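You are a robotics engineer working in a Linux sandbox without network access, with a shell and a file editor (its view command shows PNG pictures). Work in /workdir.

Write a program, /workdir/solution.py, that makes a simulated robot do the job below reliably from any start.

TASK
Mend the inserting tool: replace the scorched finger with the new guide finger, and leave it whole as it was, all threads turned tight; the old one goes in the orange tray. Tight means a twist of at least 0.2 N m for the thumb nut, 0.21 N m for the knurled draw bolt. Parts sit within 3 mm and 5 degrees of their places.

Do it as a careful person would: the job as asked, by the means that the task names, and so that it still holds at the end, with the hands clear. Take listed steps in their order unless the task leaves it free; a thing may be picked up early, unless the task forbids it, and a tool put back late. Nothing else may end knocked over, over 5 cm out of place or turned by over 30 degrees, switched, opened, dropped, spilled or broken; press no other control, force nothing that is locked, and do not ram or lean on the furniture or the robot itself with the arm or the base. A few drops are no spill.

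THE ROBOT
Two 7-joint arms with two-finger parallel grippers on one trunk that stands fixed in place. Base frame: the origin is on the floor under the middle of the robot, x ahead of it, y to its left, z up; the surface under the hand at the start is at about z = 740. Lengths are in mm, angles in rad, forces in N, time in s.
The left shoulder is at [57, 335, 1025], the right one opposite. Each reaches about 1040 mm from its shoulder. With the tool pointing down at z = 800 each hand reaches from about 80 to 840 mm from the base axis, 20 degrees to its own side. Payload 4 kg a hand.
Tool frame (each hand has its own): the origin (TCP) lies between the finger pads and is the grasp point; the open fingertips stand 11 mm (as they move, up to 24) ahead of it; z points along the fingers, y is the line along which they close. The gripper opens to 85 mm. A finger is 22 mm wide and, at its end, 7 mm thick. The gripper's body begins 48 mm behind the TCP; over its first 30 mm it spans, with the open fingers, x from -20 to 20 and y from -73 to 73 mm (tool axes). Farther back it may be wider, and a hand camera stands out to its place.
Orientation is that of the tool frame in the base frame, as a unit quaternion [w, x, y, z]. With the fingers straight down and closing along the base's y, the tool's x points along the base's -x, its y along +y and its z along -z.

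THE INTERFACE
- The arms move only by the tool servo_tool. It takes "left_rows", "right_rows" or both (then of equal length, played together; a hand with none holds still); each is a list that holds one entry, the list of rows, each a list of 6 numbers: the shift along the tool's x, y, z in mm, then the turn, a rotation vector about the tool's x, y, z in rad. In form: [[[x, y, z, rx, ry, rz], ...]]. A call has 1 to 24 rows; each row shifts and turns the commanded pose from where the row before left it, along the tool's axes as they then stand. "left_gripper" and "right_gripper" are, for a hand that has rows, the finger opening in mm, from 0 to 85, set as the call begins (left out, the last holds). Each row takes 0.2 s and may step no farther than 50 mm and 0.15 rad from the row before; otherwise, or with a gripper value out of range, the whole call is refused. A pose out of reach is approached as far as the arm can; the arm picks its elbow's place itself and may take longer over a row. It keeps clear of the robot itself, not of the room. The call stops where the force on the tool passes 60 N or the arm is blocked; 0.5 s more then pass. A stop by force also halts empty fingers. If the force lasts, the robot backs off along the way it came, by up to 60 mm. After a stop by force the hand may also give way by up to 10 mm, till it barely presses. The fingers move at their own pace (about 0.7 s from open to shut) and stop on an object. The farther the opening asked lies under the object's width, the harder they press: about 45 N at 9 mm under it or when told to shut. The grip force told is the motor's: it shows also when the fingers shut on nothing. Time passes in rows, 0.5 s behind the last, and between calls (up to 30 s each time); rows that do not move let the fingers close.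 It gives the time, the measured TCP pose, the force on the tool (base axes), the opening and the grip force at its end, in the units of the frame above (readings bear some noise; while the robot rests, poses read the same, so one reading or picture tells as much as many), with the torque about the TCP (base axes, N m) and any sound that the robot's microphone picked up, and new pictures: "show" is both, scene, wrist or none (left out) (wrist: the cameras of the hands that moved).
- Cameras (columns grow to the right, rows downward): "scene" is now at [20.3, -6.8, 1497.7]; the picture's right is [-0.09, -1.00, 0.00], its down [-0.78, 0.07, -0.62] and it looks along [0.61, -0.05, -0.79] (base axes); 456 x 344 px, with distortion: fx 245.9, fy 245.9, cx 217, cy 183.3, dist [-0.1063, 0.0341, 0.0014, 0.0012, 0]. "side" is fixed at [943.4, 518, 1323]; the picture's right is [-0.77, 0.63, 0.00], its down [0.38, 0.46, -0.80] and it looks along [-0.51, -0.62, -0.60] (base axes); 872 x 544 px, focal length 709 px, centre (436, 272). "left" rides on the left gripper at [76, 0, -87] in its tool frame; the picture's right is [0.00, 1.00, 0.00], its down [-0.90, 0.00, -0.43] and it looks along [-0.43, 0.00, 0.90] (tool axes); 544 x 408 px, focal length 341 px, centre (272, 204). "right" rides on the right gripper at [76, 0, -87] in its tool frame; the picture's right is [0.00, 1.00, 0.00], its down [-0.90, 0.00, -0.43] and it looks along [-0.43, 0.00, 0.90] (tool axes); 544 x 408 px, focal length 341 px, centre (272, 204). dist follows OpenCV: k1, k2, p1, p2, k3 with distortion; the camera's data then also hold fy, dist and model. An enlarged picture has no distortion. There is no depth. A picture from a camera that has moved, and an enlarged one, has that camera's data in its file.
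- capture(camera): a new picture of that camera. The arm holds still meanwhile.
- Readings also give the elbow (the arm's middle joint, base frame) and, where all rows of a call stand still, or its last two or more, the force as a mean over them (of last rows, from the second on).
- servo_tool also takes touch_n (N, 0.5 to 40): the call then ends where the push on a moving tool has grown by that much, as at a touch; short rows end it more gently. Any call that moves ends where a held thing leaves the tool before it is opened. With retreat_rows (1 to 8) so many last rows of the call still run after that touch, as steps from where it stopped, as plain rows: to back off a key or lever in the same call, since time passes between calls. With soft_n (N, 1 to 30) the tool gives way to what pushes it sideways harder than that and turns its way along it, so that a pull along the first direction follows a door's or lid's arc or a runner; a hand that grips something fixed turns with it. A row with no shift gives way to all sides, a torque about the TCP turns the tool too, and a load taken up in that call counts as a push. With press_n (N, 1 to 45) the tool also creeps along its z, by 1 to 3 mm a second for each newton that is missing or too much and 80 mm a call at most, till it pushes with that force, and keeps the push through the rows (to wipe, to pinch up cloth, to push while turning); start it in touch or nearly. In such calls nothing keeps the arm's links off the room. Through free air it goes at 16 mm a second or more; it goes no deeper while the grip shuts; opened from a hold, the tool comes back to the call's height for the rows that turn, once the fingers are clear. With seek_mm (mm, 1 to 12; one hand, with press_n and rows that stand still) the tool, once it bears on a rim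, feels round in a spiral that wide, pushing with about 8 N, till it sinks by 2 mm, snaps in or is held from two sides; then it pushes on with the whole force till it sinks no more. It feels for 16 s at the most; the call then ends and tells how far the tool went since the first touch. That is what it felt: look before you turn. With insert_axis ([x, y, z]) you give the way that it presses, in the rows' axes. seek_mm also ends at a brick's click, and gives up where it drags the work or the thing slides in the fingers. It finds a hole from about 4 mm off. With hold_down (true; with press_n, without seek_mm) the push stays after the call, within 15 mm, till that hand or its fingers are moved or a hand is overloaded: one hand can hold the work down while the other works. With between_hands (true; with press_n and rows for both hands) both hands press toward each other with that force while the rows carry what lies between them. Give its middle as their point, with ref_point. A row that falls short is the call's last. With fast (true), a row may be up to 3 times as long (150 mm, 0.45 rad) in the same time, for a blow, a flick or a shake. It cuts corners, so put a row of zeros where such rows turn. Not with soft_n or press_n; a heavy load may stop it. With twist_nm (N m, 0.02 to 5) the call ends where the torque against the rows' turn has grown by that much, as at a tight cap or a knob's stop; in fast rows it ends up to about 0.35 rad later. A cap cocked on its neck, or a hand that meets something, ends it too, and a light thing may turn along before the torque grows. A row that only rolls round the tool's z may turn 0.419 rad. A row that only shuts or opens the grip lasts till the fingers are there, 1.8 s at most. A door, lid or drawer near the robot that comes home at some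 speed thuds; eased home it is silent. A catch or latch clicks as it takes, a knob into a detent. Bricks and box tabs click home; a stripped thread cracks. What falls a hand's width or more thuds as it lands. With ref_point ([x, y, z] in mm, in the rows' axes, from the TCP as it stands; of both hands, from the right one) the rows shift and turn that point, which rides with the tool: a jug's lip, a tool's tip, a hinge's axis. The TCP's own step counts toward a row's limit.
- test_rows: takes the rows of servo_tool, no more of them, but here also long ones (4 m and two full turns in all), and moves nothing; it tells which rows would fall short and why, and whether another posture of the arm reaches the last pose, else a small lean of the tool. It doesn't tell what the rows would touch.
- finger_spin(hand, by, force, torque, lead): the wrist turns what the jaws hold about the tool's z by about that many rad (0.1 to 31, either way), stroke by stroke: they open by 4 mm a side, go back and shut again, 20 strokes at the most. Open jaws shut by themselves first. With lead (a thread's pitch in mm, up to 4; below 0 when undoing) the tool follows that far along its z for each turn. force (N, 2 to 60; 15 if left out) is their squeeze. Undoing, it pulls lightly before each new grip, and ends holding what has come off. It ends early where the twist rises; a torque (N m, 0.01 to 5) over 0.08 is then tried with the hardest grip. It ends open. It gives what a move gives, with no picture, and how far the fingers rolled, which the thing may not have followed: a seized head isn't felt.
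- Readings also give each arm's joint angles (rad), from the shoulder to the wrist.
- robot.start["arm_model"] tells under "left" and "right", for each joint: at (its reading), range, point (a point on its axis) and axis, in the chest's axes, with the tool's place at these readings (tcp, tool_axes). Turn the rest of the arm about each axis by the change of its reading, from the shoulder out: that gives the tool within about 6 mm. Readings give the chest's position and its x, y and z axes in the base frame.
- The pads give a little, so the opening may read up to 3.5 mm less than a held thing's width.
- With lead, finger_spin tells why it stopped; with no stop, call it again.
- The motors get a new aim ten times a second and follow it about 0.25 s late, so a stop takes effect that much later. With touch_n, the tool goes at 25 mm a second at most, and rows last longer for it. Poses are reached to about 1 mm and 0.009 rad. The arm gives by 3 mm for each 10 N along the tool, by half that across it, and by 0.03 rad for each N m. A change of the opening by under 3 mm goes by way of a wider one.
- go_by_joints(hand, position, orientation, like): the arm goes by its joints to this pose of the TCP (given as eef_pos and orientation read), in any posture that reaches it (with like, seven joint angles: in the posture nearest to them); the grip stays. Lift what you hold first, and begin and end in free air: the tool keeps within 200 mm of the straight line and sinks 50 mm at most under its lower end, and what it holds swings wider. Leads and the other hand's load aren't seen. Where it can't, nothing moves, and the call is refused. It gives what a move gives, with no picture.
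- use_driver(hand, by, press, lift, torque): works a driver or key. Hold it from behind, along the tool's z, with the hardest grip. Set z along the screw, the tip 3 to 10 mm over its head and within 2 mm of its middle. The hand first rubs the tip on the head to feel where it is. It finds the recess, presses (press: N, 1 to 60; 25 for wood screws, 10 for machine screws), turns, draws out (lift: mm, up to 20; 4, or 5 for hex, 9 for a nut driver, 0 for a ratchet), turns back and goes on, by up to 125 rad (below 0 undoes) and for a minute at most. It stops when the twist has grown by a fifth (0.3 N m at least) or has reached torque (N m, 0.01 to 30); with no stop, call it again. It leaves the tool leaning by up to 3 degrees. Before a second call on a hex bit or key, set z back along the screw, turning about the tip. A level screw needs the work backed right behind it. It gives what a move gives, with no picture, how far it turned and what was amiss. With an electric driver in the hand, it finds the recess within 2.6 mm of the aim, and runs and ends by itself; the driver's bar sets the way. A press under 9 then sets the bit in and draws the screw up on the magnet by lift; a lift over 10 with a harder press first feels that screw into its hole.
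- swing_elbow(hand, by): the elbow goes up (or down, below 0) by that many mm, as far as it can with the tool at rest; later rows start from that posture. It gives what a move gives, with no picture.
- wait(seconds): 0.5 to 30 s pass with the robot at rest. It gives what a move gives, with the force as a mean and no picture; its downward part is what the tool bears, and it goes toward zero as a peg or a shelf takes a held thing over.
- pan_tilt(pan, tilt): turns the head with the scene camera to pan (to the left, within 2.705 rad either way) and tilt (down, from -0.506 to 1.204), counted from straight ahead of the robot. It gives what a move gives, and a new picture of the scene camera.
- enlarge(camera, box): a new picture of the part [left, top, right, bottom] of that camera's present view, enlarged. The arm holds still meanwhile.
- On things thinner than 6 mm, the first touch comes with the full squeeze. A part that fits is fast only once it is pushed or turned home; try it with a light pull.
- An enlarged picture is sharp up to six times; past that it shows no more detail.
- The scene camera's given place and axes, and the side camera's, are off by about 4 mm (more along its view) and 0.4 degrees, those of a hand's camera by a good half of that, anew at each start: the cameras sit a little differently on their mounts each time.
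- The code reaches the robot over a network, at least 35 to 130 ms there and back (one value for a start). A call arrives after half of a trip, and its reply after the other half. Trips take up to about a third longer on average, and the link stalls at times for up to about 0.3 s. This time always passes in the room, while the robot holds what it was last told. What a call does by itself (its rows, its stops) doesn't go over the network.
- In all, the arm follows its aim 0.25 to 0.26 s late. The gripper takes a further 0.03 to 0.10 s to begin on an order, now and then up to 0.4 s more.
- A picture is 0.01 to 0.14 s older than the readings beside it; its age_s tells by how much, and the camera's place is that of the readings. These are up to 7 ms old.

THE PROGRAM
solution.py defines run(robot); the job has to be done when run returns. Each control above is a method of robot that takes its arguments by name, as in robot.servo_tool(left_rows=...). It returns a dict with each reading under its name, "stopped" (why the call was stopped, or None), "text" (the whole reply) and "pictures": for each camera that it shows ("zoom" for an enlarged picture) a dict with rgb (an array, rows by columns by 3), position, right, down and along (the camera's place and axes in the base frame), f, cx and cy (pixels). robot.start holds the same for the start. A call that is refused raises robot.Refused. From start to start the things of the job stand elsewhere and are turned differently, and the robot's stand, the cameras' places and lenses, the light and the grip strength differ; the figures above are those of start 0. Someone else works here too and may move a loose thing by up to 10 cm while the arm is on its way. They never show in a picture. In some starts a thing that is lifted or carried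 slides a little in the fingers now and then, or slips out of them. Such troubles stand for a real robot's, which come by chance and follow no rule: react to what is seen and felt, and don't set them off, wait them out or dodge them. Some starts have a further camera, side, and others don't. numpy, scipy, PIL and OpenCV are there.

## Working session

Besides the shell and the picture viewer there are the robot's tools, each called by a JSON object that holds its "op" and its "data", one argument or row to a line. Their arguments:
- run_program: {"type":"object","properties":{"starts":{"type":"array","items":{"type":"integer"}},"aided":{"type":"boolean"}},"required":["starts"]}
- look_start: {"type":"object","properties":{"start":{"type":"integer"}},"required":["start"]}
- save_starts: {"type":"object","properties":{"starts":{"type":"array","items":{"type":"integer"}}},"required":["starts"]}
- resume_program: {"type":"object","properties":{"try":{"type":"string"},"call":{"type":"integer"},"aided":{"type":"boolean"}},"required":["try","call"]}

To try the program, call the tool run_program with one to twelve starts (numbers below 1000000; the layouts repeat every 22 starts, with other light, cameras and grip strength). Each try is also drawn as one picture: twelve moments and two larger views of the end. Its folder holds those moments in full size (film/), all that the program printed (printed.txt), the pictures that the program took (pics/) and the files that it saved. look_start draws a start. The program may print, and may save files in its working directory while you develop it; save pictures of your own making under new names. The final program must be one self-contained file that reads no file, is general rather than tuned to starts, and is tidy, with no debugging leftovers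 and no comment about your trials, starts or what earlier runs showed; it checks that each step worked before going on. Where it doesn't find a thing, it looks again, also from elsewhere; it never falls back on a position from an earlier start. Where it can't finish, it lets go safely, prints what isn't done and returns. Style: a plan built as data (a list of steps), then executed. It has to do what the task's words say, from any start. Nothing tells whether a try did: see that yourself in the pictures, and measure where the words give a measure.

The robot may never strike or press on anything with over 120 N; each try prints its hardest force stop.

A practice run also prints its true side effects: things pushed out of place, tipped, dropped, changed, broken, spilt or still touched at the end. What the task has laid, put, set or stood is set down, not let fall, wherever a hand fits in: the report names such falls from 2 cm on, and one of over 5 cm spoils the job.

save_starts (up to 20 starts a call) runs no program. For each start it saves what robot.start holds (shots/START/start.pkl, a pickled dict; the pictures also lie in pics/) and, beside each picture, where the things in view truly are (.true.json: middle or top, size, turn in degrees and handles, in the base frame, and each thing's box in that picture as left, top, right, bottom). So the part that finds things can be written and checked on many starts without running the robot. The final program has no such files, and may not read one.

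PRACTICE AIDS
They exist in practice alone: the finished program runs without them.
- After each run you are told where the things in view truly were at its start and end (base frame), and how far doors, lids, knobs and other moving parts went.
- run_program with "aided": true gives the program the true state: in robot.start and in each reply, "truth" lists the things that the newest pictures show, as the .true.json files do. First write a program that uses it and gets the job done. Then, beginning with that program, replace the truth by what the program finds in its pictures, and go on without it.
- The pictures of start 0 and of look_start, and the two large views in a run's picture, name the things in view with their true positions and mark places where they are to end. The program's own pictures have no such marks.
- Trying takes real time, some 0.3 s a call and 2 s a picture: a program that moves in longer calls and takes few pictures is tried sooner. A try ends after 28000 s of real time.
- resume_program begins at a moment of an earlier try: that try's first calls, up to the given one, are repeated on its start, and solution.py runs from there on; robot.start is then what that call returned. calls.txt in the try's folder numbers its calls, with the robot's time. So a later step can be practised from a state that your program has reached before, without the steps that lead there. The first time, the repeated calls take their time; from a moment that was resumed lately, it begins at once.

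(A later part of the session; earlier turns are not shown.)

```bash
cd /workdir; sed -n 370,720p src/f_job.py; cat src/g_plan.py
```

```text
        arm.fingers(arm.hold.opening)
        self.back_off()

    def lower(self, p, R, limit, beyond=7):
        """Go down to just below p, gently at the end. Returns how far over p the hand was stopped."""
        arm = self.arm
        if not (arm.aim_p[2] > p[2] + 9 and arm.move(p + 6 * UP, R, speed=22, touch_n=limit)):
            arm.move(p - beyond * UP, R, speed=10, touch_n=limit)
        return arm.aim_p[2] - p[2]

    def warmth(self, view, patch, without=None):
        """The share of a patch on which the view shows warm colours, known things apart."""
        area = view.mask([Piece(patch)]) > (view.hidden | view.mask(self.bench.pieces(without), margin=8))
        return view.likeness("warm")[area].mean() if area.any() else float(without is not None)

    def put_down(self, goal):
        """Set the held part down on the table or in the tray, after a last look at the spot."""
        arm, thing, hold, tray = self.arm, self.arm.held, self.arm.hold, self.bench.things["tray"]
        hand, R = hold.hand(goal.p, goal.Q)
        under = (goal.p + thing.kind.points @ goal.Q.T) * [1, 1, 0] + self.body.p[2] * UP
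        askew = bool(thing.shunned)     # after a failure the part may hang lower than it is thought to
        hover, limit, early = (80, 7, 80) if askew else (self.HOVER, 3, 9)
        self.travel(hand + hover * UP, R)
        view = arm.look()
        if goal.place == "tray":
            as_expected = self.warmth(view, tray.p + disc(45, 4), tray) > 0.85
        else:
            as_expected = self.warmth(view, np.concatenate([under + shift for shift in disc(20, 0)])) < 0.08
        if as_expected:
            if -14 < self.lower(hand, R, limit, beyond=15) < early:
                thing.p, thing.Q = at(thing.p, goal.p[2]), goal.Q
                return self.let_go(goal.place)
            thing.shunned += (hold,)
            self.back_off()
        print(f"the place for the {thing.name} is not as it was; choosing anew")
        if goal.place == "table":
            self.bench.give_up(under.mean(0), 60)

    def insert(self, goal):
        """Lower the held part into its seat, feeling round where it catches."""
        arm, thing, hold = self.arm, self.arm.held, self.arm.hold
        hand, R = hold.hand(goal.p, goal.Q)
        if thing.kind is NUT:
            R = arm.rolled(hand, R, -self.STROKE / 2)
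        above, centre, lowest = hand + UP * thing.kind.rise, hand, np.inf
        self.travel(above + 12 * UP, arm.eased(above + 12 * UP, R, 6))
        for i, shift in enumerate(FEELING_ROUND):
            if i:
                arm.move(arm.aim_p + 3 * UP, R, speed=20)
                arm.move(at(centre + shift, arm.aim_p[2]), R, speed=20, touch_n=8)
            elif not arm.move(above, R, speed=25, rest=1, touch_n=5):
                arm.settle(above, R)
            height = (self.lower_bolt if thing.kind is BOLT else self.lower)(centre + shift, R, 7 if i else 4)
            if height < -6:
                break
            if height < lowest - 3:
                centre, lowest = at(arm.aim_p, hand[2]), height
            if height < thing.kind.leeway and (thing.kind is not NUT or self.starts_thread()):
                if height > 1 and not thing.kind.thread:
                    self.press_home()
                thing.p, thing.Q = goal.p, goal.Q
                return self.let_go(goal.place)
        print(f"the {thing.name} does not go in; gripping it anew")
        thing.shunned += (hold,)
        arm.hold = replace(hold, exact=False)
        arm.move(at(arm.aim_p, max(above[2], arm.aim_p[2])), R, speed=25, touch_n=12)

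    def lower_bolt(self, p, R, limit):
        """The bolt can swivel between the pads and pass beside its bore, so it is tried halfway down."""
        arm, entered = self.arm, p[2] + 58
        if arm.aim_p[2] > entered:
            arm.move(p + 30 * UP, R, speed=22, touch_n=limit)
            if arm.aim_p[2] > entered:
                return arm.aim_p[2] - p[2]
            if not self.resists_sideways(at(p, arm.aim_p[2] + 14), R):
                return -np.inf
        return self.lower(p, R, limit)

    def resists_sideways(self, p, R):
        """Whether, with the hand at this pose, the held part is guided and cannot be moved sideways."""
        self.arm.move(p, R, speed=20, rest=1)
        guided = self.arm.move(p + 14 * R[:, 1], R, speed=6, touch_n=4)
        self.arm.move(p, R, speed=15, rest=1)
        return guided

    def press_home(self):
        """Push the held part down while it circles a little."""
        p, R = self.arm.aim_p, self.arm.aim_R
        self.arm.servo([(p + 0.9 * heading(a), R) for a in around(12, 4 * np.pi)] + [(p, R)] * 2, press_n=10)
        self.arm.resync()

    def deliver(self, thing, place):
        if place == "tray":
            self.locate(self.bench.things["tray"])
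        goal = self.choose(thing, place).goal
        if goal.place in SEATED:
            self.insert(goal)
        else:
            self.put_down(goal)

    def recover(self, thing):
        """After a slip: a part that fell right over a seat is felt for there, any other is looked for."""
        arm = self.arm
        arm.fingers(arm.hold.opening)
        self.back_off()
        seats = [Goal(0, "tool", thing.seat[0] + UP * thing.kind.thread, thing.seat[1])]
        for seat in seats + self.holder_goals() * (thing.kind is FINGER):
            if norm(flat(thing.p - seat.p)) < 5 and not lying(thing.Q):
                thing.p, thing.Q, thing.place = seat.p, seat.Q, seat.place

    # ------------------------------------------------------------ threads

    def thread_pose(self, thing, roll):
        """The hand's pose for turning a nut or the bolt; it keeps one height all along the thread."""
        arm, grip = self.arm, thing.kind.grips[0]
        pinch = thing.seat[0] + UP * (thing.kind.points[:, 2].max() - 4)
        ahead = pad_reach(grip.width) - (3 if thing.kind is NUT else 7)
        R = arm.eased(pinch + UP * ahead, hand_axes(bearing(pinch - arm.shoulder)), 11)
        p = pinch - R[:, 2] * ahead
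        return p, arm.rolled(p, R, roll)

    def regrip(self, thing, sense, squeeze=0.0):
        """Take hold of a nut or the bolt with the wrist wound back for a stroke; sense 1 screws on, -1 off."""
        arm, grip = self.arm, thing.kind.grips[0]
        p, R = self.thread_pose(thing, -sense * self.STROKE / 2)
        if norm(arm.p - p) > 8:
            self.travel(p + UP * self.HOVER, arm.eased(p + UP * self.HOVER, R, 8), grip.opening)
            arrived = self.descend(p, R)
        else:
            arm.fingers(grip.opening)
            arm.servo(arm.rolling(arm.roll_to(R, -sense), arm.aim_p) + [(p, R)] * 2)
            arrived = True
        if not arrived or not self.closes_on(grip, p, R, squeeze, 0.9):
            self.give_way(thing, grip)

    def follows_pull(self):
        """Whether the gripped part rises with a light pull."""
        arm = self.arm
        p, before = arm.aim_p, arm.p[2]
        arm.move(p + 5 * UP, speed=12, touch_n=6)
        return arm.p[2] > before + 2.5 and arm.force[2] > -4

    def starts_thread(self):
        """Give the held nut its first turn, so that it is fast before it is let go."""
        arm = self.arm
        turned = arm.roll_by(self.STROKE, sink=1.2, twist_nm=0.12)
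        if not arm.stopped and not self.follows_pull():
            return True
        arm.roll_by(-turned)
        return False

    def end_turning(self, thing):
        self.arm.fingers(thing.kind.grips[0].opening)
        self.back_off()

    def tighten(self, thing):
        """Turn on in small steps, with the hardest grip. Returns False if the thread still runs freely."""
        arm, twists = self.arm, []
        for _ in range(3):
            self.regrip(thing, 1)
            for _ in range(22):
                arm.roll_by(0.07)
                twists.append(arm.twist)
                if sorted(twists)[-2:][0] >= self.ENOUGH:
                    return True
                if len(twists) >= 12 and max(twists) < 0.11:
                    return False
        if np.mean(sorted(twists)[-6:]) < 0.26:
            raise Trouble(f"the {thing.name} takes no more than {max(twists):.2f} N m")
        return True

    def run_down(self, thing):
        """Screw a part on until it is tight. Returns False if its thread does not take it all the way down."""
        arm, needed = self.arm, self.turns[thing.name]
        turned = self.STROKE if thing.kind is NUT else 0.0
        while turned < needed + 25:
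            self.regrip(thing, 1, thing.kind.grips[0].width - 4.5)
            before, turned = turned, turned + arm.roll_by(self.STROKE, sink=0.9, twist_nm=0.12)
            if (arm.stopped or turned > needed + self.STROKE) and self.tighten(thing):
                return turned > needed - 2.5 * self.STROKE
            if before < 2 * self.STROKE - 1 <= turned and self.follows_pull():
                self.lower(arm.aim_p - 5 * UP, arm.aim_R, 3)
                return False
        return False

    # ------------------------------------------------------------ the steps of the plan

    def find_tool(self):
        for arm in self.arms:
            self.park(arm)
        tool = tool_with(ASSEMBLY)
        for pan in (None, 0.0, 0.8, -0.8, 1.5, -1.5):
            reply = self.robot.capture(camera="scene") if pan is None else self.robot.pan_tilt(pan=pan, tilt=0.9)
            view = View(reply["pictures"]["scene"])
            for score, p, Q in view.search(tool, tool.attitudes()[::2], TABLE, view.hidden)[:2]:
                if score > 0.3 and self.confirm_tool(tool, p, Q):
                    return
        raise Trouble("the tool is nowhere to be seen")

    def survey(self):
        """Map the table on both sides of the tool and find the tray and the spare finger's holder."""
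        bench, body = self.bench, self.body
        wanted = {"tray": TRAY, "holder": HOLDER}
        for i, angle in enumerate(np.radians((0, 180, 45, -45, 135, -135, 90, -90))):
            view = self.look_at(body.p + (230 if i < 2 else 320) * body.Q @ heading(angle), 400, wide=True)
            for name, kind in wanted.items():
                found = name not in bench.things and self.sightings(view, kind)
                if found:
                    bench.add(Thing(name, kind, *found[0][1:]))
            bench.note(view)
            if i and wanted.keys() <= bench.things.keys():
                holder = bench.things["holder"]
                if holder.Q[:, 0] @ (holder.p - body.p) < 0:
                    holder.Q = holder.Q @ about_z(np.pi)
                return bench.add(Thing("new finger", FINGER, holder.p + 4 * UP, holder.Q, place="holder"))
        raise Trouble("the " + " and the ".join(wanted.keys() - bench.things.keys()) + " cannot be seen")

    def unscrew(self, name):
        """Undo a thread. A nut stays in the hand; the bolt is left loose, to be drawn out with another grip."""
        thing, turned = self.bench.things[name], 0.0
        self.use(min(self.arms, key=lambda arm: norm(flat(thing.p - arm.shoulder)) + 60 * (arm is not self.arm)))
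        arm, known = self.arm, self.turns.get(name, 0.0)
        while turned < 75 and thing.place == "tool":
            try:
                self.regrip(thing, -1)
            except Missed as miss:
                print(miss)
                continue
            turned -= arm.roll_by(-self.STROKE, sink=-0.3)
            before, self.turns[name] = arm.p, known or turned
            if turned > 2 * self.STROKE - 1 and self.follows_pull():
                thing.p = thing.seat[0] + UP * thing.kind.thread
                if thing.kind is NUT:
                    thing.p = thing.p + arm.p - before
                    return arm.hold_on(thing, NUT.grips[0])
                arm.move(before + 0.5 * UP, speed=10, touch_n=3)
                return self.end_turning(thing)
        if thing.place == "tool" or not turned:
            raise Trouble(f"the {name} does not come off its thread")

    def bring(self, name, place):
        """Move a part to the table, the tray or its seat in the tool, finding it again whenever it gets away."""
        thing = self.bench.things[name]
        thing.shunned = ()
        for _ in range(self.TRIES):
            try:
                if thing.place == "lost":
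                    self.locate(thing)
                if thing.place == place != "tool":
                    return
                if thing.place != "hand":
                    self.pick(thing, place)
                self.deliver(thing, place)
                if thing.place == place:
                    return
            except Missed as miss:
                print(f"{miss}; trying again")
            except Slipped as slip:
                print(f"{slip}; trying again")
                self.recover(thing)
        raise Trouble(f"the {name} could not be brought to the {place}")

    def find_scorched(self):
        """Tell the scorched finger from the sound ones by its colour."""
        fingers = [self.bench.things[name] for name in SLOTS]
        rust, area = np.zeros(len(fingers)), np.ones(len(fingers))
        for i, roll in enumerate((0, 1.8, -1.8, 0.9, -0.9)):
            view = self.look_at(self.body.p + 60 * UP, 200, roll=roll)
            labels = np.zeros_like(view.hidden)
            for k in sorted(range(len(fingers)), key=lambda k: -norm(fingers[k].middle - view.origin)):
                blade = Piece(block(4, 6, 35, 70)).moved(fingers[k].p, fingers[k].Q)
                labels[view.mask([blade]) > view.hidden] = k + 1
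            rust += [view.likeness("rust")[labels == k + 1].sum() for k in range(len(fingers))]
            area += [(labels == k + 1).sum() for k in range(len(fingers))]
            second, first = np.sort(rust / area)[-2:]
            if i and first > 0.25 and first > 2 * second:
                old = fingers[int(np.argmax(rust / area))]
                self.bench.things["scorched finger"] = self.bench.things.pop(old.name)
                self.bench.things["new finger"].seat = old.seat
                old.name, old.kind = "scorched finger", SCORCHED
                return
        raise Trouble("no finger looks scorched")

    def screw_on(self, name):
        thing = self.bench.things[name]
        for _ in range(3):
            try:
                tight = self.run_down(thing)
                self.end_turning(thing)
                if tight:
                    thing.p = thing.seat[0]
                    return
            except Missed as miss:
                print(miss)
            print(f"the {name} does not run down its thread; setting it on anew")
            self.bring(name, "tool")
        raise Trouble(f"the {name} does not run down its thread")

    def check_tight(self, name):
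        """Tightening one nut can ease the other."""
        thing = self.bench.things[name]
        if not self.tighten(thing):
            self.run_down(thing)
        self.end_turning(thing)

    def check_lies(self, name, place):
        """See that a part lies where it was let go; if it lies elsewhere, bring it again."""
        thing = self.bench.things[name]
        for _ in range(3):
            thing.place = "lost"
            try:
                self.locate(thing)
            except Trouble as doubt:
                return print(f"{doubt}; it was let go in the {place}")
            if thing.place == place:
                return
            self.bring(name, place)
        raise Trouble(f"the {name} does not stay in the {place}")

    def inspect(self):
        roll = np.copysign(1.2, self.arm.roll)
        views = [self.look_at(self.body.p + 25 * UP, 255, roll=side) for side in (roll, -roll)]
        support, _, _ = fit_pose(views, tool_with(ASSEMBLY), self.body.p, self.body.Q, (1, 1, 1), (1e-3, 1e-3, 0.01))
        if support < 0.5:
            raise Trouble("the tool does not look whole")

    def withdraw(self):
        if self.arm:
            self.park(self.arm)

    def stand_down(self):
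        """Leave off safely: set down what the hand holds, open it and take it away."""
        def unload():
            if self.arm.held:
                self.bring(self.arm.held.name, "table")

        def open_up():
            if self.arm.held:
                self.arm.move(at(self.arm.aim_p, TABLE), speed=20, touch_n=3)
            self.arm.held = None
            self.arm.fingers(min(self.arm.opening + 12, 85))
            self.back_off()

        for step in (unload, open_up, self.withdraw) if self.arm else ():
            try:
                step()
            except Exception as trouble:
                print(f"While leaving off: {trouble}.")


# ---------------------------------------------------------------- the plan

PLAN = [
    ("find_tool",), ("survey",),
    ("unscrew", "draw bolt"), ("bring", "draw bolt", "table"),
    ("bring", "guide cap", "table"),
    ("bring", "stripper", "table"),
    ("unscrew", "first nut"), ("bring", "first nut", "table"),
    ("unscrew", "second nut"), ("bring", "second nut", "table"),
    ("bring", "clamp ring", "table"),
    ("find_scorched",), ("bring", "scorched finger", "tray"), ("check_lies", "scorched finger", "tray"),
    ("bring", "new finger", "tool"),
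    ("bring", "clamp ring", "tool"),
    ("bring", "second nut", "tool"), ("screw_on", "second nut"),
    ("bring", "first nut", "tool"), ("screw_on", "first nut"), ("check_tight", "second nut"),
    ("bring", "stripper", "tool"),
    ("bring", "guide cap", "tool"),
    ("bring", "draw bolt", "tool"), ("screw_on", "draw bolt"),
    ("inspect",), ("withdraw",),
]


def in_words(step):
    skill, *names = step
    return f"{skill.replace('_', ' ')} {' to '.join('the ' + name for name in names)}".strip()


def run(robot):
    worker = Worker(robot)
    for index, (skill, *names) in enumerate(PLAN):
        try:
            getattr(worker, skill)(*names)
        except Exception as trouble:
            print(f"Stopped: {trouble}.")
            print(f"Not done: {'; '.join(map(in_words, PLAN[index:]))}.")
            worker.stand_down()
            return
    print("The tool is mended.")
```

```bash
cd /workdir; cat src/a_geom.py src/b_parts.py
```

```text
"""Mends the inserting tool: takes it apart, swaps the scorched finger and builds it up again.

Lengths are in mm and angles in rad. A pose is a position p with a rotation matrix: R for a
hand, Q for a thing. The plan is the list of steps at the end of the file.
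"""
import itertools
from dataclasses import dataclass, replace
from functools import cached_property

import cv2
import numpy as np
from scipy import ndimage
from scipy.spatial import ConvexHull
from scipy.spatial.transform import Rotation

TABLE = 740.0
UP = np.array([0.0, 0.0, 1.0])
LEVEL = np.eye(3)


class Trouble(Exception):
    """A step did not do what it was meant to."""


class Slipped(Trouble):
    """The hand has lost the part."""


class Missed(Trouble):
    """The hand has not got hold of the part."""


# ---------------------------------------------------------------- geometry

def norm(v):
    return float(np.linalg.norm(v))


def unit(v):
    return np.asarray(v, float) / norm(v)


def turn(v):
    return Rotation.from_rotvec(v).as_matrix()


def turn_of(R):
    return Rotation.from_matrix(R).as_rotvec()


def about_z(angle):
    c, s = np.cos(angle), np.sin(angle)
    return np.array([[c, -s, 0], [s, c, 0], [0, 0, 1.0]])


def heading(angle):
    return about_z(angle)[:, 0]


def bearing(v):
    return float(np.arctan2(v[1], v[0]))


def around(count, span=2 * np.pi):
    return np.arange(count) * span / count


def flat(v):
    return np.array([v[0], v[1], 0.0])


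def at(p, z):
    return np.array([p[0], p[1], z], float)


def swing(a, b):
    """The smallest rotation that takes direction a to direction b, as a rotation vector."""
    n = np.cross(a, b)
    return unit(n) * np.arctan2(norm(n), a @ b) if norm(n) > 1e-9 else np.zeros(3)


def meeting(origins, targets):
    """The point nearest to the lines that run from the origins through the targets."""
    across = [LEVEL - np.outer(way, way) for way in map(unit, np.subtract(targets, origins))]
    return np.linalg.solve(sum(across) + 1e-3 * LEVEL, sum(map(np.dot, across, origins)) + 1e-3 * targets[0])


def hand_axes(yaw, tilt=0.0):
    """Fingers down with the camera side towards yaw; a positive tilt leans the wrist that way."""
    return about_z(yaw) @ np.diag([1.0, -1.0, -1.0]) @ turn([0.0, -tilt, 0.0])


def pad_reach(opening):
    """How far the fingertips stand ahead of the TCP."""
    return np.sqrt(57.15 ** 2 - (opening / 2 - 5.5) ** 2) - 32.6


def hand_boxes(opening):
    """The hand as rounded boxes in its own axes: centre, half sizes, radius. Fingers first."""
    tip, y = pad_reach(opening), opening / 2
    finger = np.array([[0, y + 3.5, tip - 19, 11, 3.5, 19, 0], [0, y + 8, tip - 28, 7, 3, 9, 4],
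                       [0, y + 15, tip - 51, 8, 0, 0, 14], [0, y / 2 + 34, -58, 8, 0, 4, 16]])
    body = [[0, 0, -72, 8, 28, 12, 14], [0, 0, -215, 0, 0, 105, 52], [-45, 0, -100, 0, 0, 0, 26],
            [85, 0, -95, 0, 0, 0, 27], [62, 0, -145, 0, 20, 0, 33]]
    return np.r_[finger, finger * [1, -1, 1, 1, 1, 1, 1], body]


def clearance(boxes, p, R, points):
    """The least distance of boxes at a pose from the table and the points; below 0 they cut."""
    lowest = p[2] + boxes[:, :3] @ R[2] - boxes[:, 3:6] @ np.abs(R[2]) - boxes[:, 6]
    local = (points[points[:, 2] > lowest.min() - 20] - p) @ R
    beyond = np.abs(local[:, None] - boxes[:, :3]) - boxes[:, 3:6]
    gaps = np.linalg.norm(np.maximum(beyond, 0), axis=2) + np.minimum(beyond.max(2), 0) - boxes[:, 6]
    return min(lowest.min() - TABLE, gaps.min(initial=20))


def crowding(boxes, p, R, points):
    """A cost that grows steeply as the boxes come near the table or the points."""
    gap = clearance(boxes, p, R, points)
    return 2 * np.exp(min(-gap / 2.5, 30)) + 3 * min(gap, 0) ** 2


# ---------------------------------------------------------------- the things of the job

COLOURS = {  # hue (degrees), saturation and value, each from and to
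    "red": (-40, 12, 0.4, 1.1, 0.15, 2), "amber": (22, 55, 0.33, 1.1, 0.25, 2),
    "brass": (5, 60, 0.33, 1.1, 0.22, 2), "bronze": (3, 40, 0.3, 1.1, 0.1, 2),
    "orange": (6, 29, 0.5, 1.1, 0.25, 2), "cream": (18, 75, 0.1, 0.48, 0.33, 2),
    "rust": (-12, 24, 0.4, 1.1, 0.06, 0.55), "black": (-99, 299, -1, 0.5, -1, 0.52),
    "steel": (-99, 299, -1, 0.3, 0.12, 2)}


@dataclass(eq=False)
class Piece:
    """A convex piece of a thing; the outline of a traced piece shows in pictures."""
    points: np.ndarray
    colour: str = None
    traced: bool = True
    solid: bool = True
    floor: bool = False     # whether a fallen part can come to lie on it

    def moved(self, p, Q):
        return replace(self, points=self.points @ Q.T + p)

    @cached_property
    def filling(self):
        """Points all over the piece, for clearance tests."""
        hull, low, high = ConvexHull(self.points), self.points.min(0), self.points.max(0)
        counts = np.ceil((high - low) / max(4, (hull.volume / 100) ** (1 / 3))).astype(int) + 1
        grid = np.array(list(itertools.product(*map(np.linspace, low, high, counts))))
        return np.r_[self.points, grid[(grid @ hull.equations[:, :3].T + hull.equations[:, 3]).max(1) < 0.1]]


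def disc(r, z, x=0.0, y=0.0):
    return np.array([r * heading(a) + [x, y, z] for a in around(48 if r > 20 else 20)])


def drum(r, z0, z1, x=0.0, y=0.0, bevel=0.0):
    return np.r_[disc(r, z0, x, y), disc(r, z1 - bevel, x, y), disc(r - bevel, z1, x, y)]


def block(dx, dy, z0, z1, x=0.0, y=0.0, corner=0.0):
    rim = [(np.array([dx / 2 - corner, dy / 2 - corner, 0]) + corner * heading(a)) * [sx, sy, 0]
           for sx in (-1, 1) for sy in (-1, 1) for a in np.linspace(0, np.pi / 2, 5 if corner else 1)]
    return np.array([v + [x, y, z] for v in rim for z in (z0, z1)])


def hole(r, z, x=0.0):
    return Piece(disc(r, z, x), solid=False)


@dataclass(eq=False)
class Grip:
    """The hand's pose in the axes of the part that it holds."""
    offset: np.ndarray
    axes: np.ndarray
    yaw: float
    width: float
    opening: float
    cost: float = 0.0
    exact: bool = True      # whether the part may go into the tool from this grip

    def hand(self, p, Q):
        return p + Q @ self.offset, Q @ self.axes

    def part(self, p, R):
        Q = R @ self.axes.T
        return p - Q @ self.offset, Q

    def resembles(self, other):
        return np.abs(np.diag(self.axes.T @ other.axes)).sum() > 2.8 and norm(self.offset - other.offset) < 10


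def grips(width, opening, height, past, yaws, tilts, x=0.0, cost=0.0, exact=True):
    """Grips whose fingertips reach so far past a point of the part; tilts are in degrees."""
    found = []
    for yaw, tilt in itertools.product(yaws, np.radians(tilts)):
        axes = hand_axes(yaw, tilt)
        offset = np.array([x, 0, height]) - axes[:, 2] * (pad_reach(width) - past)
        found.append(Grip(offset, axes, yaw, width, opening, cost + 2 * abs(tilt) * exact, exact))
    return found


def rescues(width, opening, height, past, yaws, tilts):
    """Grips for a part that has fallen over or is hard to reach."""
    return grips(width, opening, height, past, yaws, (*tilts, *np.negative(tilts)), cost=6, exact=False)


def tipped(degrees):
    return turn([0, np.radians(degrees), 0])


def lying(Q):
    return abs(Q[2, 2]) < 0.9


def turned_round(Q, count):
    return [about_z(a) @ Q for a in around(count)]


@dataclass(eq=False)
class Kind:
    """What is known of a sort of thing. Its origin is the middle of its underside."""
    shape: list
    fold: int = 0           # how many times it looks alike in a full turn; 0 if it is round
    grips: list = ()
    rise: float = 0.0       # the lift that frees it from its seat
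    leeway: float = 0.0     # stopping no higher than this over its seat, it has gone in
    thread: float = 0.0     # how much higher it stands when it is unscrewed
    rests: tuple = (LEVEL,)  # the ways in which it can stand or lie; it is put down in the first

    @cached_property
    def points(self):
        return np.concatenate([piece.points for piece in self.shape])

    @cached_property
    def middle(self):
        return (self.points.min(0) + self.points.max(0)) / 2

    @cached_property
    def boxes(self):
        spans = [(piece.points.min(0), piece.points.max(0)) for piece in self.shape if piece.solid]
        return np.array([[*(low + high) / 2, *(high - low) / 2, 0] for low, high in spans])

    def attitudes(self, rest=LEVEL):
        """A way of resting, in all directions that look different."""
        if lying(rest):
            return turned_round(rest, 24)
        return turned_round(rest, 24)[:12] if self.fold else [rest]

    def resting(self, spot, Q):
        """The position at which the thing, turned by Q, rests with its middle over the spot."""
        return at(spot - Q @ self.middle, spot[2] - (self.points @ Q[2]).min())


STUDS = (-62.0, 62.0)
BODY = Kind(fold=2, shape=[
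    Piece(drum(85, 0, 13.6, bevel=1), "amber", floor=True), Piece(drum(38, 13.6, 34), traced=False),
    *(Piece(drum(5.5, 13.6, 17.2, *70 * heading(a + np.pi / 6)[:2])) for a in around(6)),
    *(Piece(drum(r, 13.6, z, x), traced=False) for x in STUDS for r, z in ((8, 38), (3, 57.5)))])
HOLDER = Kind(fold=2, shape=[
    *(Piece(block(21, 21.4, 0, 3.5, x), "steel") for x in (-26.7, 26.7)),
    *(Piece(drum(4.2, 3.5, 7, x), "steel") for x in (-27.8, 27.8)),
    Piece(block(32.6, 27, 0, 4.2), "cream"), Piece(block(23.2, 20.2, 4.2, 21), "cream", traced=False),
    Piece(block(5, 7, 21, 81), traced=False, solid=False)])
TRAY = Kind(fold=2, shape=[
    Piece(np.r_[block(126, 106, 0, 0, corner=10), block(131, 111, 28, 30, corner=11)], "orange", solid=False),
    Piece(block(124, 104, 0, 4), "orange", traced=False, floor=True),
    *(Piece(block(4, 100, 0, 29, x=x), "orange", traced=False) for x in (-63, 63)),
    *(Piece(block(120, 4, 0, 29, y=y), "orange", traced=False) for y in (-53, 53))])
SLIGHT, ALL_ROUND = (0, -5, 5, -11, 11), around(24)
BOLT = Kind(
    [Piece(drum(2.1, 0, 80), "steel"), Piece(drum(10.5, 80, 84), "red"), Piece(drum(13.5, 84, 96), "red")],
    grips=grips(27, 42, 90, 6, ALL_ROUND, (-55, 55)) + rescues(27, 44, 90, 5, (0, np.pi), (65, 82, 100, 115)),
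    rise=88, leeway=8, thread=4.4, rests=(tipped(82.5),))
CAP = Kind(
    [Piece(drum(27.9, 0, 21.5, bevel=2.2), "cream"), hole(8.2, 21.5), hole(23.5, 0),
     Piece(np.r_[disc(8.2, 8), disc(1, 0)], solid=False)],
    grips=(grips(56, 72, 11, 7, ALL_ROUND, SLIGHT) + rescues(56, 76, 13, 4, ALL_ROUND, (22, 40, 50, 90))
           + rescues(56, 76, 8.5, 4, ALL_ROUND, (130, 140))),
    rise=34, leeway=3.5, rests=(LEVEL, tipped(90), tipped(180)))
STRIPPER = Kind(
    [Piece(drum(16.6, 0, 10), "bronze"), Piece(drum(7.8, 10, 71), "bronze"), hole(4.4, 71)],
    grips=(grips(16, 26, 65.5, 6, ALL_ROUND, SLIGHT) + rescues(16, 32, 45, 3, ALL_ROUND, (25, 50, 60, 70))
           + rescues(16, 32, 30, 6, (0, np.pi), (80, 98, 115))),
    rise=68, leeway=8, rests=(LEVEL, tipped(98.2)))
NUT = Kind(
    [Piece(drum(7, 0, 6), "brass"), Piece(drum(12.1, 6, 17), "brass"), hole(3.2, 17), hole(3.2, 0)],
    grips=(grips(25, 33, 11, 6.5, ALL_ROUND, (0,)) + rescues(25, 38, 12, 2.5, ALL_ROUND, (20, 40, 50))
           + rescues(25, 38, 10.5, 5, (0, np.pi), (72, 90, 108)) + rescues(25, 38, 5, 2.5, ALL_ROUND, (130, 140))),
    rise=14, leeway=5, thread=6, rests=(LEVEL, tipped(90), tipped(180)))
RING = Kind(
    [Piece(block(144, 18.4, 0, 12, corner=9.2), "black"), Piece(drum(29.5, 0, 12), "black"),
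     hole(23.3, 12), *(hole(3.5, 12, x) for x in STUDS)],
    grips=(grips(59, 74, 6, 3, (0, np.pi), (0, -5, 5))
           + rescues(59, 72, 7.5, 1, [a for a in around(18) if abs(np.sin(a)) < 0.7], (3, 15, 28))),
    fold=2, rise=68, leeway=4.5)


def finger_kind(colour):
    """A guide finger, held across its thickness (its x axis) or, by one edge, across its breadth."""
    blade = np.r_[block(5, 7, 0, 70), block(2, 5, 77.5, 77.5)]
    holds = grips(5, 14, 62, 10, (-np.pi / 2, np.pi / 2), (0, -6, 6, -12, 12))
    for x in (-7, 7):
        holds += grips(7, 17, 62, 10, (0, np.pi), (0, -8, 8, -16, 16), x, cost=0.5)
    for width, yaws in ((5, (-np.pi / 2, np.pi / 2)), (7, (0, np.pi))):
        for height, (tilt, past) in itertools.product((34, 48, 62), ((55, -5), (66, -2.2), (90, 2))):
            holds += rescues(width, width + 10, height, past, yaws, (tilt,))
    return Kind([Piece(block(11, 7, 16, 20), colour), Piece(blade, colour)], fold=2, grips=holds, rise=70, leeway=7,
                rests=(tipped(90) @ about_z(np.pi / 2), tipped(93.3)))


FINGER, SCORCHED = finger_kind("steel"), finger_kind("rust")
SLOTS = [f"finger {k}" for k in range(6)]
ASSEMBLY = {  # name: kind, seat in the axes of the tool's body, turn there
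    **{name: (FINGER, at(20 * heading(a), 18.5), a) for name, a in zip(SLOTS, around(6))},
    "clamp ring": (RING, UP * 38, 0), "stripper": (STRIPPER, UP * 38, 0),
    "first nut": (NUT, [STUDS[0], 0, 50], 0), "second nut": (NUT, [STUDS[1], 0, 50], 0),
    "guide cap": (CAP, UP * 88.5, 0), "draw bolt": (BOLT, UP * 30, 0)}


@dataclass(eq=False)
class Thing:
    """A thing on the bench, and where it is thought to be."""
    name: str
    kind: Kind
    p: np.ndarray
    Q: np.ndarray
    seat: tuple = None
    place: str = "table"    # or "tool", "holder", "tray", "hand", "flange" or "lost"
    shunned: tuple = ()     # the grips that have failed on it

    @property
    def middle(self):
        return self.p + self.Q @ self.kind.middle

    def pieces(self):
        return [piece.moved(self.p, self.Q) for piece in self.kind.shape]


def tool_with(names):
    """The tool's body with the named parts on it, as one thing to look for."""
    parts = [piece.moved(np.array(p), about_z(a))
             for kind, p, a in map(ASSEMBLY.get, names) for piece in kind.shape]
    for piece in parts:
        piece.traced &= piece.points[:, 2].max() > 60 and piece.colour not in ("steel", "bronze")
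        piece.colour = piece.colour if piece.colour in ("red", "cream", "black") else None
    return Kind(BODY.shape + parts, fold=2)
```

```bash
cd /workdir; cat src/c_see.py src/d_arm.py
```

```text
# ---------------------------------------------------------------- seeing

BENCH_GREY = np.array([0.43, 0.455, 0.5], np.float32)


def best_first(results):
    """Results that begin with their score, in falling order."""
    return sorted(results, key=lambda result: -result[0])


def within(x, low, high, soft):
    return np.clip(0.5 + np.minimum(x - low, high - x) / soft, 0, 1)


class View:
    """A picture with its camera. Colours are judged against the table's colour in it."""

    def __init__(self, picture, table=None):
        self.f = np.array([picture["f"], picture.get("fy", picture["f"])])
        self.centre = np.array([picture["cx"], picture["cy"]]) - 0.5
        rgb = np.asarray(picture["rgb"], np.float32) / 255
        if picture.get("dist") is not None:
            K = np.r_[np.c_[np.diag(self.f), self.centre], [UP]]
            rgb = cv2.undistort(rgb, K, np.array(picture["dist"], float))
        self.rgb = cv2.GaussianBlur(rgb, (0, 0), 0.7)
        self.lab = cv2.cvtColor(self.rgb, cv2.COLOR_RGB2Lab)
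        self.size = np.array(rgb.shape[1::-1])
        self.given = np.array(picture["position"]), np.c_[picture["right"], picture["down"], picture["along"]]
        self.origin, self.axes = self.given
        self.table, self.maps = self.commonest_grey() if table is None else table, {}
        self.hidden = np.zeros(rgb.shape[:2], np.uint8)

    def commonest_grey(self):
        colours = self.rgb[::4, ::4].reshape(-1, 3)
        r, g, b = np.log((colours + 0.01) / BENCH_GREY).T
        grey = (np.abs(r - b + 0.05) < 0.25) & (np.abs(g - (r + b) / 2) < 0.05) & (np.abs(g) < 0.5)
        return np.median(colours[grey], 0) if grey.any() else BENCH_GREY

    def remount(self, mount, shift=0.0):
        """Correct the given camera pose by a shift and a turn in the camera's own axes."""
        origin, axes = self.given
        self.origin, self.axes = origin + axes @ mount[:3] + shift, axes @ turn(mount[3:])

    def pixel(self, points):
        local = (np.asarray(points, float) - self.origin) @ self.axes
        return self.centre + self.f * local[..., :2] / np.maximum(local[..., 2:], 1.0)

    def ground(self, pixel, z):
        ray = self.axes @ np.r_[(pixel - self.centre) / self.f, 1]
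        return self.origin + ray * (z - self.origin[2]) / min(ray[2], -1e-3)

    def shows(self, pixels, hidden=None):
        """Which pixels lie in the picture and are not hidden."""
        seen = np.all((pixels >= 3) & (pixels <= self.size - 4), -1)
        columns, rows = pixels[seen].round().astype(int).T
        seen[seen] = (self.hidden if hidden is None else hidden)[rows, columns] == 0
        return seen

    @staticmethod
    def sample(image, pixels):
        return cv2.remap(image, pixels.astype(np.float32), None, cv2.INTER_LINEAR)

    @staticmethod
    def fill(image, pixels, value, margin=0):
        polygon = (np.clip(pixels, -2000, 2000) * 8).round().astype(np.int32)
        cv2.fillConvexPoly(image, polygon, value, shift=3)
        if margin:
            cv2.polylines(image, [polygon], True, value, 2 * margin, shift=3)

    def hulls(self, shape, p=np.zeros(3), Q=LEVEL):
        """Each piece with the points and the pixels of its outline, the lowest piece first."""
        for piece in sorted(shape, key=lambda piece: round((piece.points @ Q[2].round()).max(), 1)):
            pixels = self.pixel(piece.points @ Q.T + p)
            order = cv2.convexHull(pixels.astype(np.float32), returnPoints=False)[:, 0]
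            yield piece, piece.points[order], pixels[order]

    def mask(self, pieces, margin=0):
        covered = np.zeros_like(self.hidden)
        for _, _, pixels in self.hulls(pieces):
            self.fill(covered, pixels, 1, margin)
        return covered

    def likeness(self, colour):
        """For each pixel, how well it fits one of COLOURS, "table" or "warm", from 0 to 1."""
        if colour not in self.maps:
            rgb = self.rgb * (BENCH_GREY / self.table)
            r, g, b = np.moveaxis(np.log((cv2.blur(rgb, (3, 3)) + 0.01) / (BENCH_GREY + 0.01)), 2, 0)
            if colour == "warm":
                like = within(r - b, 0.38, 9, 0.1)
            elif colour == "table":
                like = (within(r - b, -0.25, 0.13, 0.06) * within(g - (r + b) / 2, -0.08, 0.05, 0.03)
                        * within(g, -0.55, 0.55, 0.2))
            else:
                h, s, v = np.moveaxis(cv2.cvtColor(rgb.astype(np.float32), cv2.COLOR_RGB2HSV), 2, 0)
                h0, h1, s0, s1, v0, v1 = COLOURS[colour]
                like = within((h + 90) % 360 - 90, h0, h1, 8) * within(s, s0, s1, 0.1) * within(v, v0, v1, 0.1)
                table = self.likeness("table")
                if colour == "black":
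                    darker = (v + 0.01) / (cv2.morphologyEx(v, cv2.MORPH_CLOSE, np.ones((41, 41))) + 0.01)
                    table = table * within(darker, 0.8, 9, 0.1)
                like = like * (1 - table)
            self.maps[colour] = like.astype(np.float32)
        return self.maps[colour]

    def plain(self, area):
        """The part of an area that has the area's commonest colour."""
        if not area.any():
            return area
        difference = (self.lab - np.median(self.lab[area], 0)) * [0.6, 1, 1]
        return area & (np.linalg.norm(difference, axis=2) < 7)

    def match(self, kind, p, Q, slack, taken):
        """Slide the thing's coloured silhouette by up to slack pixels: the best score and position."""
        middle = p + Q @ kind.middle
        pixels = self.pixel(kind.points @ Q.T + p)
        step = max(1.0, np.ptp(pixels, axis=0).max() / 56)
        corner, slide = pixels.min(0) - 4 * step, int(np.ceil(slack / step))
        width, height = (np.ptp(pixels, axis=0) / step).astype(int) + 9
        names = [None, *sorted({piece.colour for piece in kind.shape} - {None})]
        labels = np.zeros((height, width), np.uint8)
        for piece, _, outline in self.hulls(kind.shape, p, Q):
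            self.fill(labels, (outline - corner) / step, 1 + names.index(piece.colour))
        body = (labels > 0).astype(np.uint8)
        rim = cv2.dilate(body, np.ones((7, 7))) - cv2.dilate(body, np.ones((3, 3)))
        warp = np.c_[np.eye(2) * step, corner - slide * step]

        def window(image, outside):
            return cv2.warpAffine(image, warp, (width + 2 * slide, height + 2 * slide),
                                  flags=cv2.INTER_LINEAR | cv2.WARP_INVERSE_MAP, borderValue=outside)

        def mean(image, area):
            return np.maximum(cv2.matchTemplate(image, np.float32(area / max(area.sum(), 1)), cv2.TM_CCORR), 0)

        unseen, others = window(self.hidden, 1) > 0, window(taken, 0) > 0
        too_broad = np.ones((int(3 * cv2.distanceTransform(body, cv2.DIST_L2, 3).max()) + 6,) * 2)
        likes = [cv2.morphologyEx(window(self.likeness(name), 0) * ~others, cv2.MORPH_TOPHAT, too_broad)
                 for name in names[1:]]
        score = 1
        for k, like in enumerate(likes):
            score = score * mean(np.where(unseen, np.float32(0.3), like), labels == k + 2) ** (1 / len(likes))
        apart = 0.7 * (1 - np.max(likes, 0)) + 0.3 * np.maximum(window(self.likeness("table"), 0), others)
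        score = score * mean(np.where(unseen, 0.7, apart).astype(np.float32), rim)
        row, column = np.unravel_index(np.argmax(score), score.shape)
        found = self.ground(self.pixel(middle) + (np.array([column, row]) - slide) * step, middle[2])
        return float(score[row, column]), p + found - middle

    def search(self, kind, attitudes, level, taken, likely=lambda spot: True):
        """Scores and poses, the best first, of the places where a thing may rest in one of the attitudes."""
        colours = {piece.colour for piece in kind.shape} - {None}
        seen = [self.likeness(colour) * (self.hidden + taken == 0) > 0.5 for colour in colours]
        scarce = min(seen, key=np.sum)
        tries, places = [], []
        for column, row in itertools.product(*(range(40, size, 80) for size in self.size)):
            spot = self.ground(np.array([column, row]), level)
            near = scarce[max(row - 70, 0):row + 70, max(column - 70, 0):column + 70]
            if near.sum() < 8 or norm(flat(spot)) > 1300:
                continue
            for Q in attitudes:
                score, p = self.match(kind, kind.resting(spot, Q), Q, 48, taken)
                if score > 0.15 and likely(p + Q @ kind.middle):
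                    tries.append((score, p + Q @ kind.middle, p, Q))
        for _, middle, p, Q in best_first(tries):
            if len(places) < 6 and all(norm(middle - other) > 0.6 * np.ptp(kind.points) for other, _ in places):
                places.append((middle, self.match_near(kind, p, Q, taken)))
        return best_first(found for _, found in places)

    def match_near(self, kind, p, Q, taken):
        """The best score and pose close to a given one."""
        middle, tries = p + Q @ kind.middle, []
        for angle in np.radians((0, -3, 3, -6, 6, -9, 9) if kind.fold or lying(Q) else (0,)):
            turned = about_z(angle) @ Q
            tries.append((*self.match(kind, middle - turned @ kind.middle, turned, 14, taken), turned))
        return best_first(tries)[0]

    def outline(self, shape, p, Q):
        """Points (in the shape's axes) along the visible outlines, with their outward normals."""
        points, normals, covered = [], [], self.hidden.copy()
        for piece, corners, pixels in reversed(list(self.hulls(shape, p, Q))):
            if piece.traced:
                sides = np.roll(pixels, -1, 0) - pixels
                lengths = np.linalg.norm(sides, axis=1) + 1e-9
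                ends = np.cumsum(lengths)
                s = np.linspace(0, ends[-1], int(np.clip(ends[-1] / 3, 10, 140)), endpoint=False)
                k = np.searchsorted(ends, s, side="right")
                t = (1 - (ends[k] - s) / lengths[k])[:, None]
                seen = self.shows(pixels[k] + t * sides[k], covered)
                points.append(((1 - t) * corners[k] + t * np.roll(corners, -1, 0)[k])[seen])
                normals.append((sides[k, ::-1] * [1, -1] / lengths[k, None])[seen])
            self.fill(covered, pixels, 1, margin=2 if piece.solid or piece.colour else 1)
        return np.concatenate(points), np.concatenate(normals)

    def edges(self, spots, normals, reach):
        """The strongest colour edge within reach along each normal: its offset and a weight."""
        steps = np.arange(-reach - 1.5, reach + 1.6, 0.5)
        across = normals[:, None, ::-1] * [1, -1]
        line = spots[:, None] + steps[:, None] * normals[:, None]
        colours = sum(self.sample(self.lab, line + k * across) for k in (-1, 0, 1)) * [0.2, 0.33, 0.33]
        slope = np.linalg.norm(colours[:, 4:] - colours[:, :-4], axis=2)
        steps, rows = steps[2:-2], np.arange(len(spots))
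        k = 1 + np.argmax((slope * (1 - 0.4 * (steps / (reach + 0.5)) ** 2))[:, 1:-1], 1)
        a, b, c = slope[rows, k - 1], slope[rows, k], slope[rows, k + 1]
        peak = (b >= a) & (b >= c)
        shift = np.where(peak, 0.25 * (a - c) / np.minimum(a - 2 * b + c, -1e-6), 0)
        return steps[k] + shift, peak * np.clip((b - 1.2) / 4, 0, 1)


def fit_edges(views, shape, pose_of, spread, reaches=(6, 4, 2.5, 2, 2)):
    """Adjust the values behind pose_of, from 0, until the shape's outlines lie on the pictures' edges.

    Spread tells how far off each value may be. Returns the values and the share of the outline
    that the pictures bear out."""
    spread = np.array(spread, float)
    values = np.zeros(len(spread))
    for reach in reaches:
        p, Q = pose_of(values)
        marks = []
        for view in views:
            points, normals = view.outline(shape, p, Q)
            if len(points) < 8:
                return values, 0.0
            spots = view.pixel(points @ Q.T + p)
            offset, weight = view.edges(spots, normals, reach)
            marks.append((view, points, normals, spots + normals * offset[:, None], weight))

        def misses(values):
            p, Q = pose_of(values)
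            return np.concatenate([np.sum((view.pixel(points @ Q.T + p) - edge) * normals, 1)
                                   for view, points, normals, edge, _ in marks])

        weight = np.concatenate([mark[-1] for mark in marks])
        miss = misses(values)
        slopes = np.array([(misses(values + 0.01 * step) - miss) / 0.01 for step in np.diag(spread)]).T
        step = np.zeros(len(values))
        for scale in np.geomspace(reach, reach / 4, 6):
            w = weight / (1 + ((miss + slopes @ step) / scale) ** 2) ** 2
            stiffness = slopes.T @ (w[:, None] * slopes) + np.eye(len(step))
            step = -np.linalg.solve(stiffness, slopes.T @ (w * miss) + values / spread)
        values = values + step * spread
    return values, float(np.mean(weight * (np.abs(misses(values)) < 0.6 * reaches[-1])))


def fit_pose(views, kind, p, Q, shift=(5, 5, 0.2), twist=(1e-3, 1e-3, 0.1)):
    """Refine a thing's pose about its middle: the share of its outline borne out, and the pose."""
    middle = p + Q @ kind.middle

    def pose_of(values):
        turned = turn(values[3:]) @ Q
        return middle + values[:3] - turned @ kind.middle, turned

    spins = kind.fold or lying(Q)
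    values, support = fit_edges(views, kind.shape, pose_of, [*shift, *twist[:2], twist[2] if spins else 1e-6])
    return (support, *pose_of(values))


def sighting(view, kind, score, p, Q):
    """Refine a colour match by the edges: how sure it is, from 0 to 1, and the pose."""
    if score < 0.3:
        return 0.0, p, Q
    starts = [p] + [p + 2.5 * heading(a) for a in around(4)]
    shift = (5, 5, 2 if kind is TRAY else 0.2)
    support, p, Q = best_first(fit_pose([view], kind, start, Q, shift) for start in starts)[0]
    return score * support, p, Q


def from_two_sides(views, masks, kind, middle, levels):
    """How a thing rests near a point, on one of the levels or propped up: how sure that is, and the pose."""
    def placed(Q):
        scores, spots = zip(*(view.match(kind, middle - Q @ kind.middle, Q, 36, taken)
                              for view, taken in zip(views, masks)))
        met = meeting([view.origin for view in views], [spot + Q @ kind.middle for spot in spots])
        return np.mean(scores), met, Q

    def evidence(fit):
        sureness, p, Q = fit
        return sureness * np.sqrt(sum(len(view.outline(kind.shape, p, Q)[0]) for view in views))

    fits = []
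    for rest in kind.rests:
        for score, met, Q in best_first(map(placed, kind.attitudes(rest)))[:3]:
            if kind.fold or lying(Q):
                score, met, Q = best_first(placed(about_z(a) @ Q) for a in (-0.09, 0, 0.09))[0]
            p = min((kind.resting(at(met, z), Q) for z in levels), key=lambda p: norm(p + Q @ kind.middle - met))
            support, *pose = fit_pose(views, kind, p, Q, (5, 5, 2 if kind is TRAY else 0.3))
            fits.append((support * np.sqrt(score), *pose))
            support, *pose = fit_pose(views, kind, met - Q @ kind.middle, Q, (5, 5, 5), (0.15, 0.15, 0.1))
            fits.append(((support - 0.13) * np.sqrt(score), *pose))
    return max(fits, key=evidence)


# ---------------------------------------------------------------- one arm

class Arm:
    """Keeps track of an arm's commanded pose and moves it to poses in the base frame."""

    def __init__(self, robot, side):
        self.robot, self.side = robot, side
        model = robot.start["arm_model"][side]
        joints, axes = np.array(model["point"]), np.array(model["axis"])
        self.shoulder = np.array(robot.start["chest position"]) + at(joints[0], joints[1][2])
        self.upper, self.fore = norm(joints[3] - joints[1]), norm(joints[5] - joints[3])
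        self.wrist = norm(np.array(model["tcp"]) - joints[5])
        self.roll_sign = np.sign(axes[6] @ np.array(model["tool_axes"][2]))
        self.outward = 1.0 if side == "left" else -1.0
        self.mount = self.table = None      # of the hand camera, once it is calibrated
        self.shift = np.zeros(3)            # makes this arm's readings agree with the other's
        self.held = self.hold = None        # the thing in the hand and the grip on it
        self.read(robot.start)
        self.resync()

    def read(self, reply):
        def get(name):
            return reply[f"{self.side}_{name}"]

        w, x, y, z = get("orientation")
        self.p, self.R = np.array(get("eef_pos")) + self.shift, Rotation.from_quat([x, y, z, w]).as_matrix()
        self.force = np.array(reply.get(f"{self.side}_mean force", get("force")))
        self.twist = float(np.array(get("wrist_torque")) @ UP)
        self.opening, self.roll = get("opening"), self.roll_sign * get("joint angles")[6]
        self.stopped = reply.get("stopped") or ("out of reach" if "out of reach" in reply.get("text", "") else "")

    def resync(self):
        """Take the commanded pose from the measured one, less what the arm gives under load."""
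        push = self.R.T @ self.force if norm(self.force) > 2 else np.zeros(3)
        self.aim_p, self.aim_R = self.p - self.R @ (push * [0.15, 0.15, 0.3]), self.R
        self.fixes = 1

    def posture(self, p, R):
        """Spare reach, wrist bend and wrist roll at a pose, with the elbow up and a little out."""
        reach = p - self.wrist * R[:, 2] - self.shoulder
        d = norm(reach)
        u = reach / d
        along = min((d * d + self.upper ** 2 - self.fore ** 2) / (2 * d), self.upper)
        up = unit(UP - u * u[2])
        elbow = 0.94 * up + 0.34 * self.outward * np.cross(up, u)
        x, y, z = R.T @ unit(reach - along * u - np.sqrt(self.upper ** 2 - along ** 2) * elbow)
        return self.upper + self.fore - d, np.arccos(np.clip(z, -1, 1)), np.arctan2(-y, x)

    def strain(self, p, R):
        """How awkward a pose is: about 1 where it nears a limit of the arm, far more beyond."""
        spare, bend, roll = self.posture(p, R)
        across = -self.outward * bearing(p - self.wrist * R[:, 2] - self.shoulder)
        excess = np.array([(10 - spare) / 6, 3 - spare, (spare - 330) / 30, (across - 0.88) / 0.07, (bend - 1.9) / 0.1,
                           (0.4 - bend) / 0.12, (abs(roll - 0.25 * self.outward) - 2.3) / 0.2])
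        return float(np.exp(np.minimum(excess, 30)).sum())

    def eased(self, p, R, spare=14):
        """R, leaned towards the shoulder as far as it takes to bring p within reach."""
        axis = np.cross(UP, unit(flat(self.shoulder - p)))
        for lean in np.arange(0, 1.2, 0.01):
            if self.posture(p, turn(axis * lean) @ R)[0] >= spare:
                return turn(axis * lean) @ R
        return R

    def rolled(self, p, R, roll):
        """R, turned about its own z so that the wrist has this roll."""
        return R @ about_z(roll - self.posture(p, R)[2])

    def path(self, p0, R0, p, R, speed):
        """Poses, a row apart, up to (p, R), rolling the way that keeps the wrist in range."""
        lean = swing(R0[:, 2], R[:, 2])
        roll = turn_of((turn(lean) @ R0).T @ R)[2]

        def pose(t, roll):
            return p0 + t * (p - p0), turn(t * lean) @ R0 @ about_z(t * roll)

        def winding(roll):
            rolls = np.unwrap([self.posture(*pose(t, roll))[2] for t in np.linspace(0, 1, 13)])
            return abs(rolls[-1] + 2 * np.pi * round((self.roll - rolls[0]) / (2 * np.pi)))

        if abs(roll) > 0.3:
            roll = min((roll, roll - np.sign(roll) * 2 * np.pi), key=winding)
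        n = int(np.ceil(max(norm(p - p0) / (0.2 * speed), np.hypot(norm(lean), roll) / 0.135, 1)))
        return [pose(i / n, roll) for i in range(1, n + 1)]

    def servo(self, poses, opening=None, **options):
        """Play poses; returns True if the call was stopped or fell short before their end."""
        if opening is not None:
            options[f"{self.side}_gripper"] = float(opening)
        for i in range(0, len(poses), 24):
            part = [(self.aim_p, self.aim_R)] + poses[i:i + 24]
            rows = [[float(v) for v in (*R0.T @ (p - p0), *turn_of(R0.T @ R))]
                    for (p0, R0), (p, R) in zip(part, part[1:])]
            self.read(self.robot.servo_tool(**{f"{self.side}_rows": [rows]}, **options))
            self.aim_p, self.aim_R = part[-1]
            if self.stopped:
                self.resync()
            elif norm(self.force) < 2.5:
                self.fixes = min(self.fixes + 1, 5)
                self.aim_p = self.aim_p + (self.p - self.aim_p) / self.fixes
                self.aim_R = turn(turn_of(self.R @ self.aim_R.T) / self.fixes) @ self.aim_R
            self.follow_load()
            if self.stopped:
                return True
        return False

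    def follow_load(self):
        if self.held:
            thing = self.held
            thing.p, thing.Q = self.hold.part(self.p, self.R)
            if "left the tool" in self.stopped or self.opening < max(self.hold.width - 6, 1):
                thing.place, self.held = "lost", None
                raise Slipped(f"the {thing.name} slipped out of the hand")

    def move(self, p, R=None, speed=200, opening=None, rest=0, **options):
        R = self.aim_R if R is None else R
        return self.servo(self.path(self.aim_p, self.aim_R, p, R, speed) + [(p, R)] * rest, opening, **options)

    def go(self, p, R=None, **options):
        """A move through free air that has to arrive."""
        if self.move(p, R, **options) and norm(self.p - p) > 3:
            raise Trouble(f"the {self.side} hand did not get to {np.round(p)}: {self.stopped}")

    def unwind(self):
        """From high over the table, go by the joints to the arm's plainest posture."""
        self.read(self.robot.go_by_joints(hand=self.side, position=at(self.shoulder + [440, 0, 0], 1090).tolist(),
                                          orientation=[0, 1, 0, 0], like=[0, 0.5, -0.3, 1.3, 0.2, 1.4, 0]))
        self.resync()
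        self.follow_load()

    def settle(self, p, R, within=0.6):
        """Trim what is left of the hand's error across the table."""
        for _ in range(2):
            error = flat(self.p - p)
            if np.abs(error).max() < within:
                break
            self.aim_p = at(p, self.aim_p[2]) + 0.75 * error
            self.go(p, R, rest=1)

    def rolling(self, angle, p):
        """Poses at p that turn the hand clockwise, as seen from the wrist."""
        n = int(np.ceil(abs(angle) / 0.41))
        return [(p, self.aim_R @ about_z(angle * i / n)) for i in range(1, n + 1)]

    def roll_to(self, R, sense):
        """The roll, in this sense, that brings the hand round to R."""
        return sense * ((sense * turn_of(self.aim_R.T @ R)[2] + 0.5) % (2 * np.pi) - 0.5)

    def roll_by(self, angle, sink=0.0, **options):
        """Sink a little and then roll; returns how far the hand went."""
        p, R = self.aim_p - sink * UP, self.aim_R
        if self.servo([(p, R)] * bool(sink) + self.rolling(angle, p), **options):
            return -self.roll_to(R, -np.sign(angle))
        return angle

    def fingers(self, opening):
        self.servo([(self.aim_p, self.aim_R)], opening)

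    def look(self):
        """A picture from the hand camera, with the fingers and what they hold marked as hidden."""
        view = View(self.robot.capture(camera=self.side)["pictures"][self.side], self.table)
        view.remount(np.zeros(6) if self.mount is None else self.mount, self.shift)
        boxes = hand_boxes(self.opening)[:8] + [0, 0, 0, 1, 1, 1, 0]
        boxes[:, 3:6] += 0.7 * boxes[:, 6:]
        view.hidden = view.mask([Piece(block(2 * dx, 2 * dy, z - dz, z + dz, x, y)).moved(self.p, self.R)
                                 for x, y, z, dx, dy, dz, _ in boxes], margin=2)
        if self.held:
            view.hidden |= view.mask(self.held.pieces(), margin=12)
        return view

    def hold_on(self, thing, grip):
        """Note how the thing sits between the shut fingers, which have centred it."""
        offset, axes = thing.Q.T @ (self.p - thing.p), thing.Q.T @ self.aim_R
        self.hold = replace(grip, offset=offset - axes[:, 1] * (offset @ axes[:, 1]), axes=axes)
        self.held, thing.place = thing, "hand"
```

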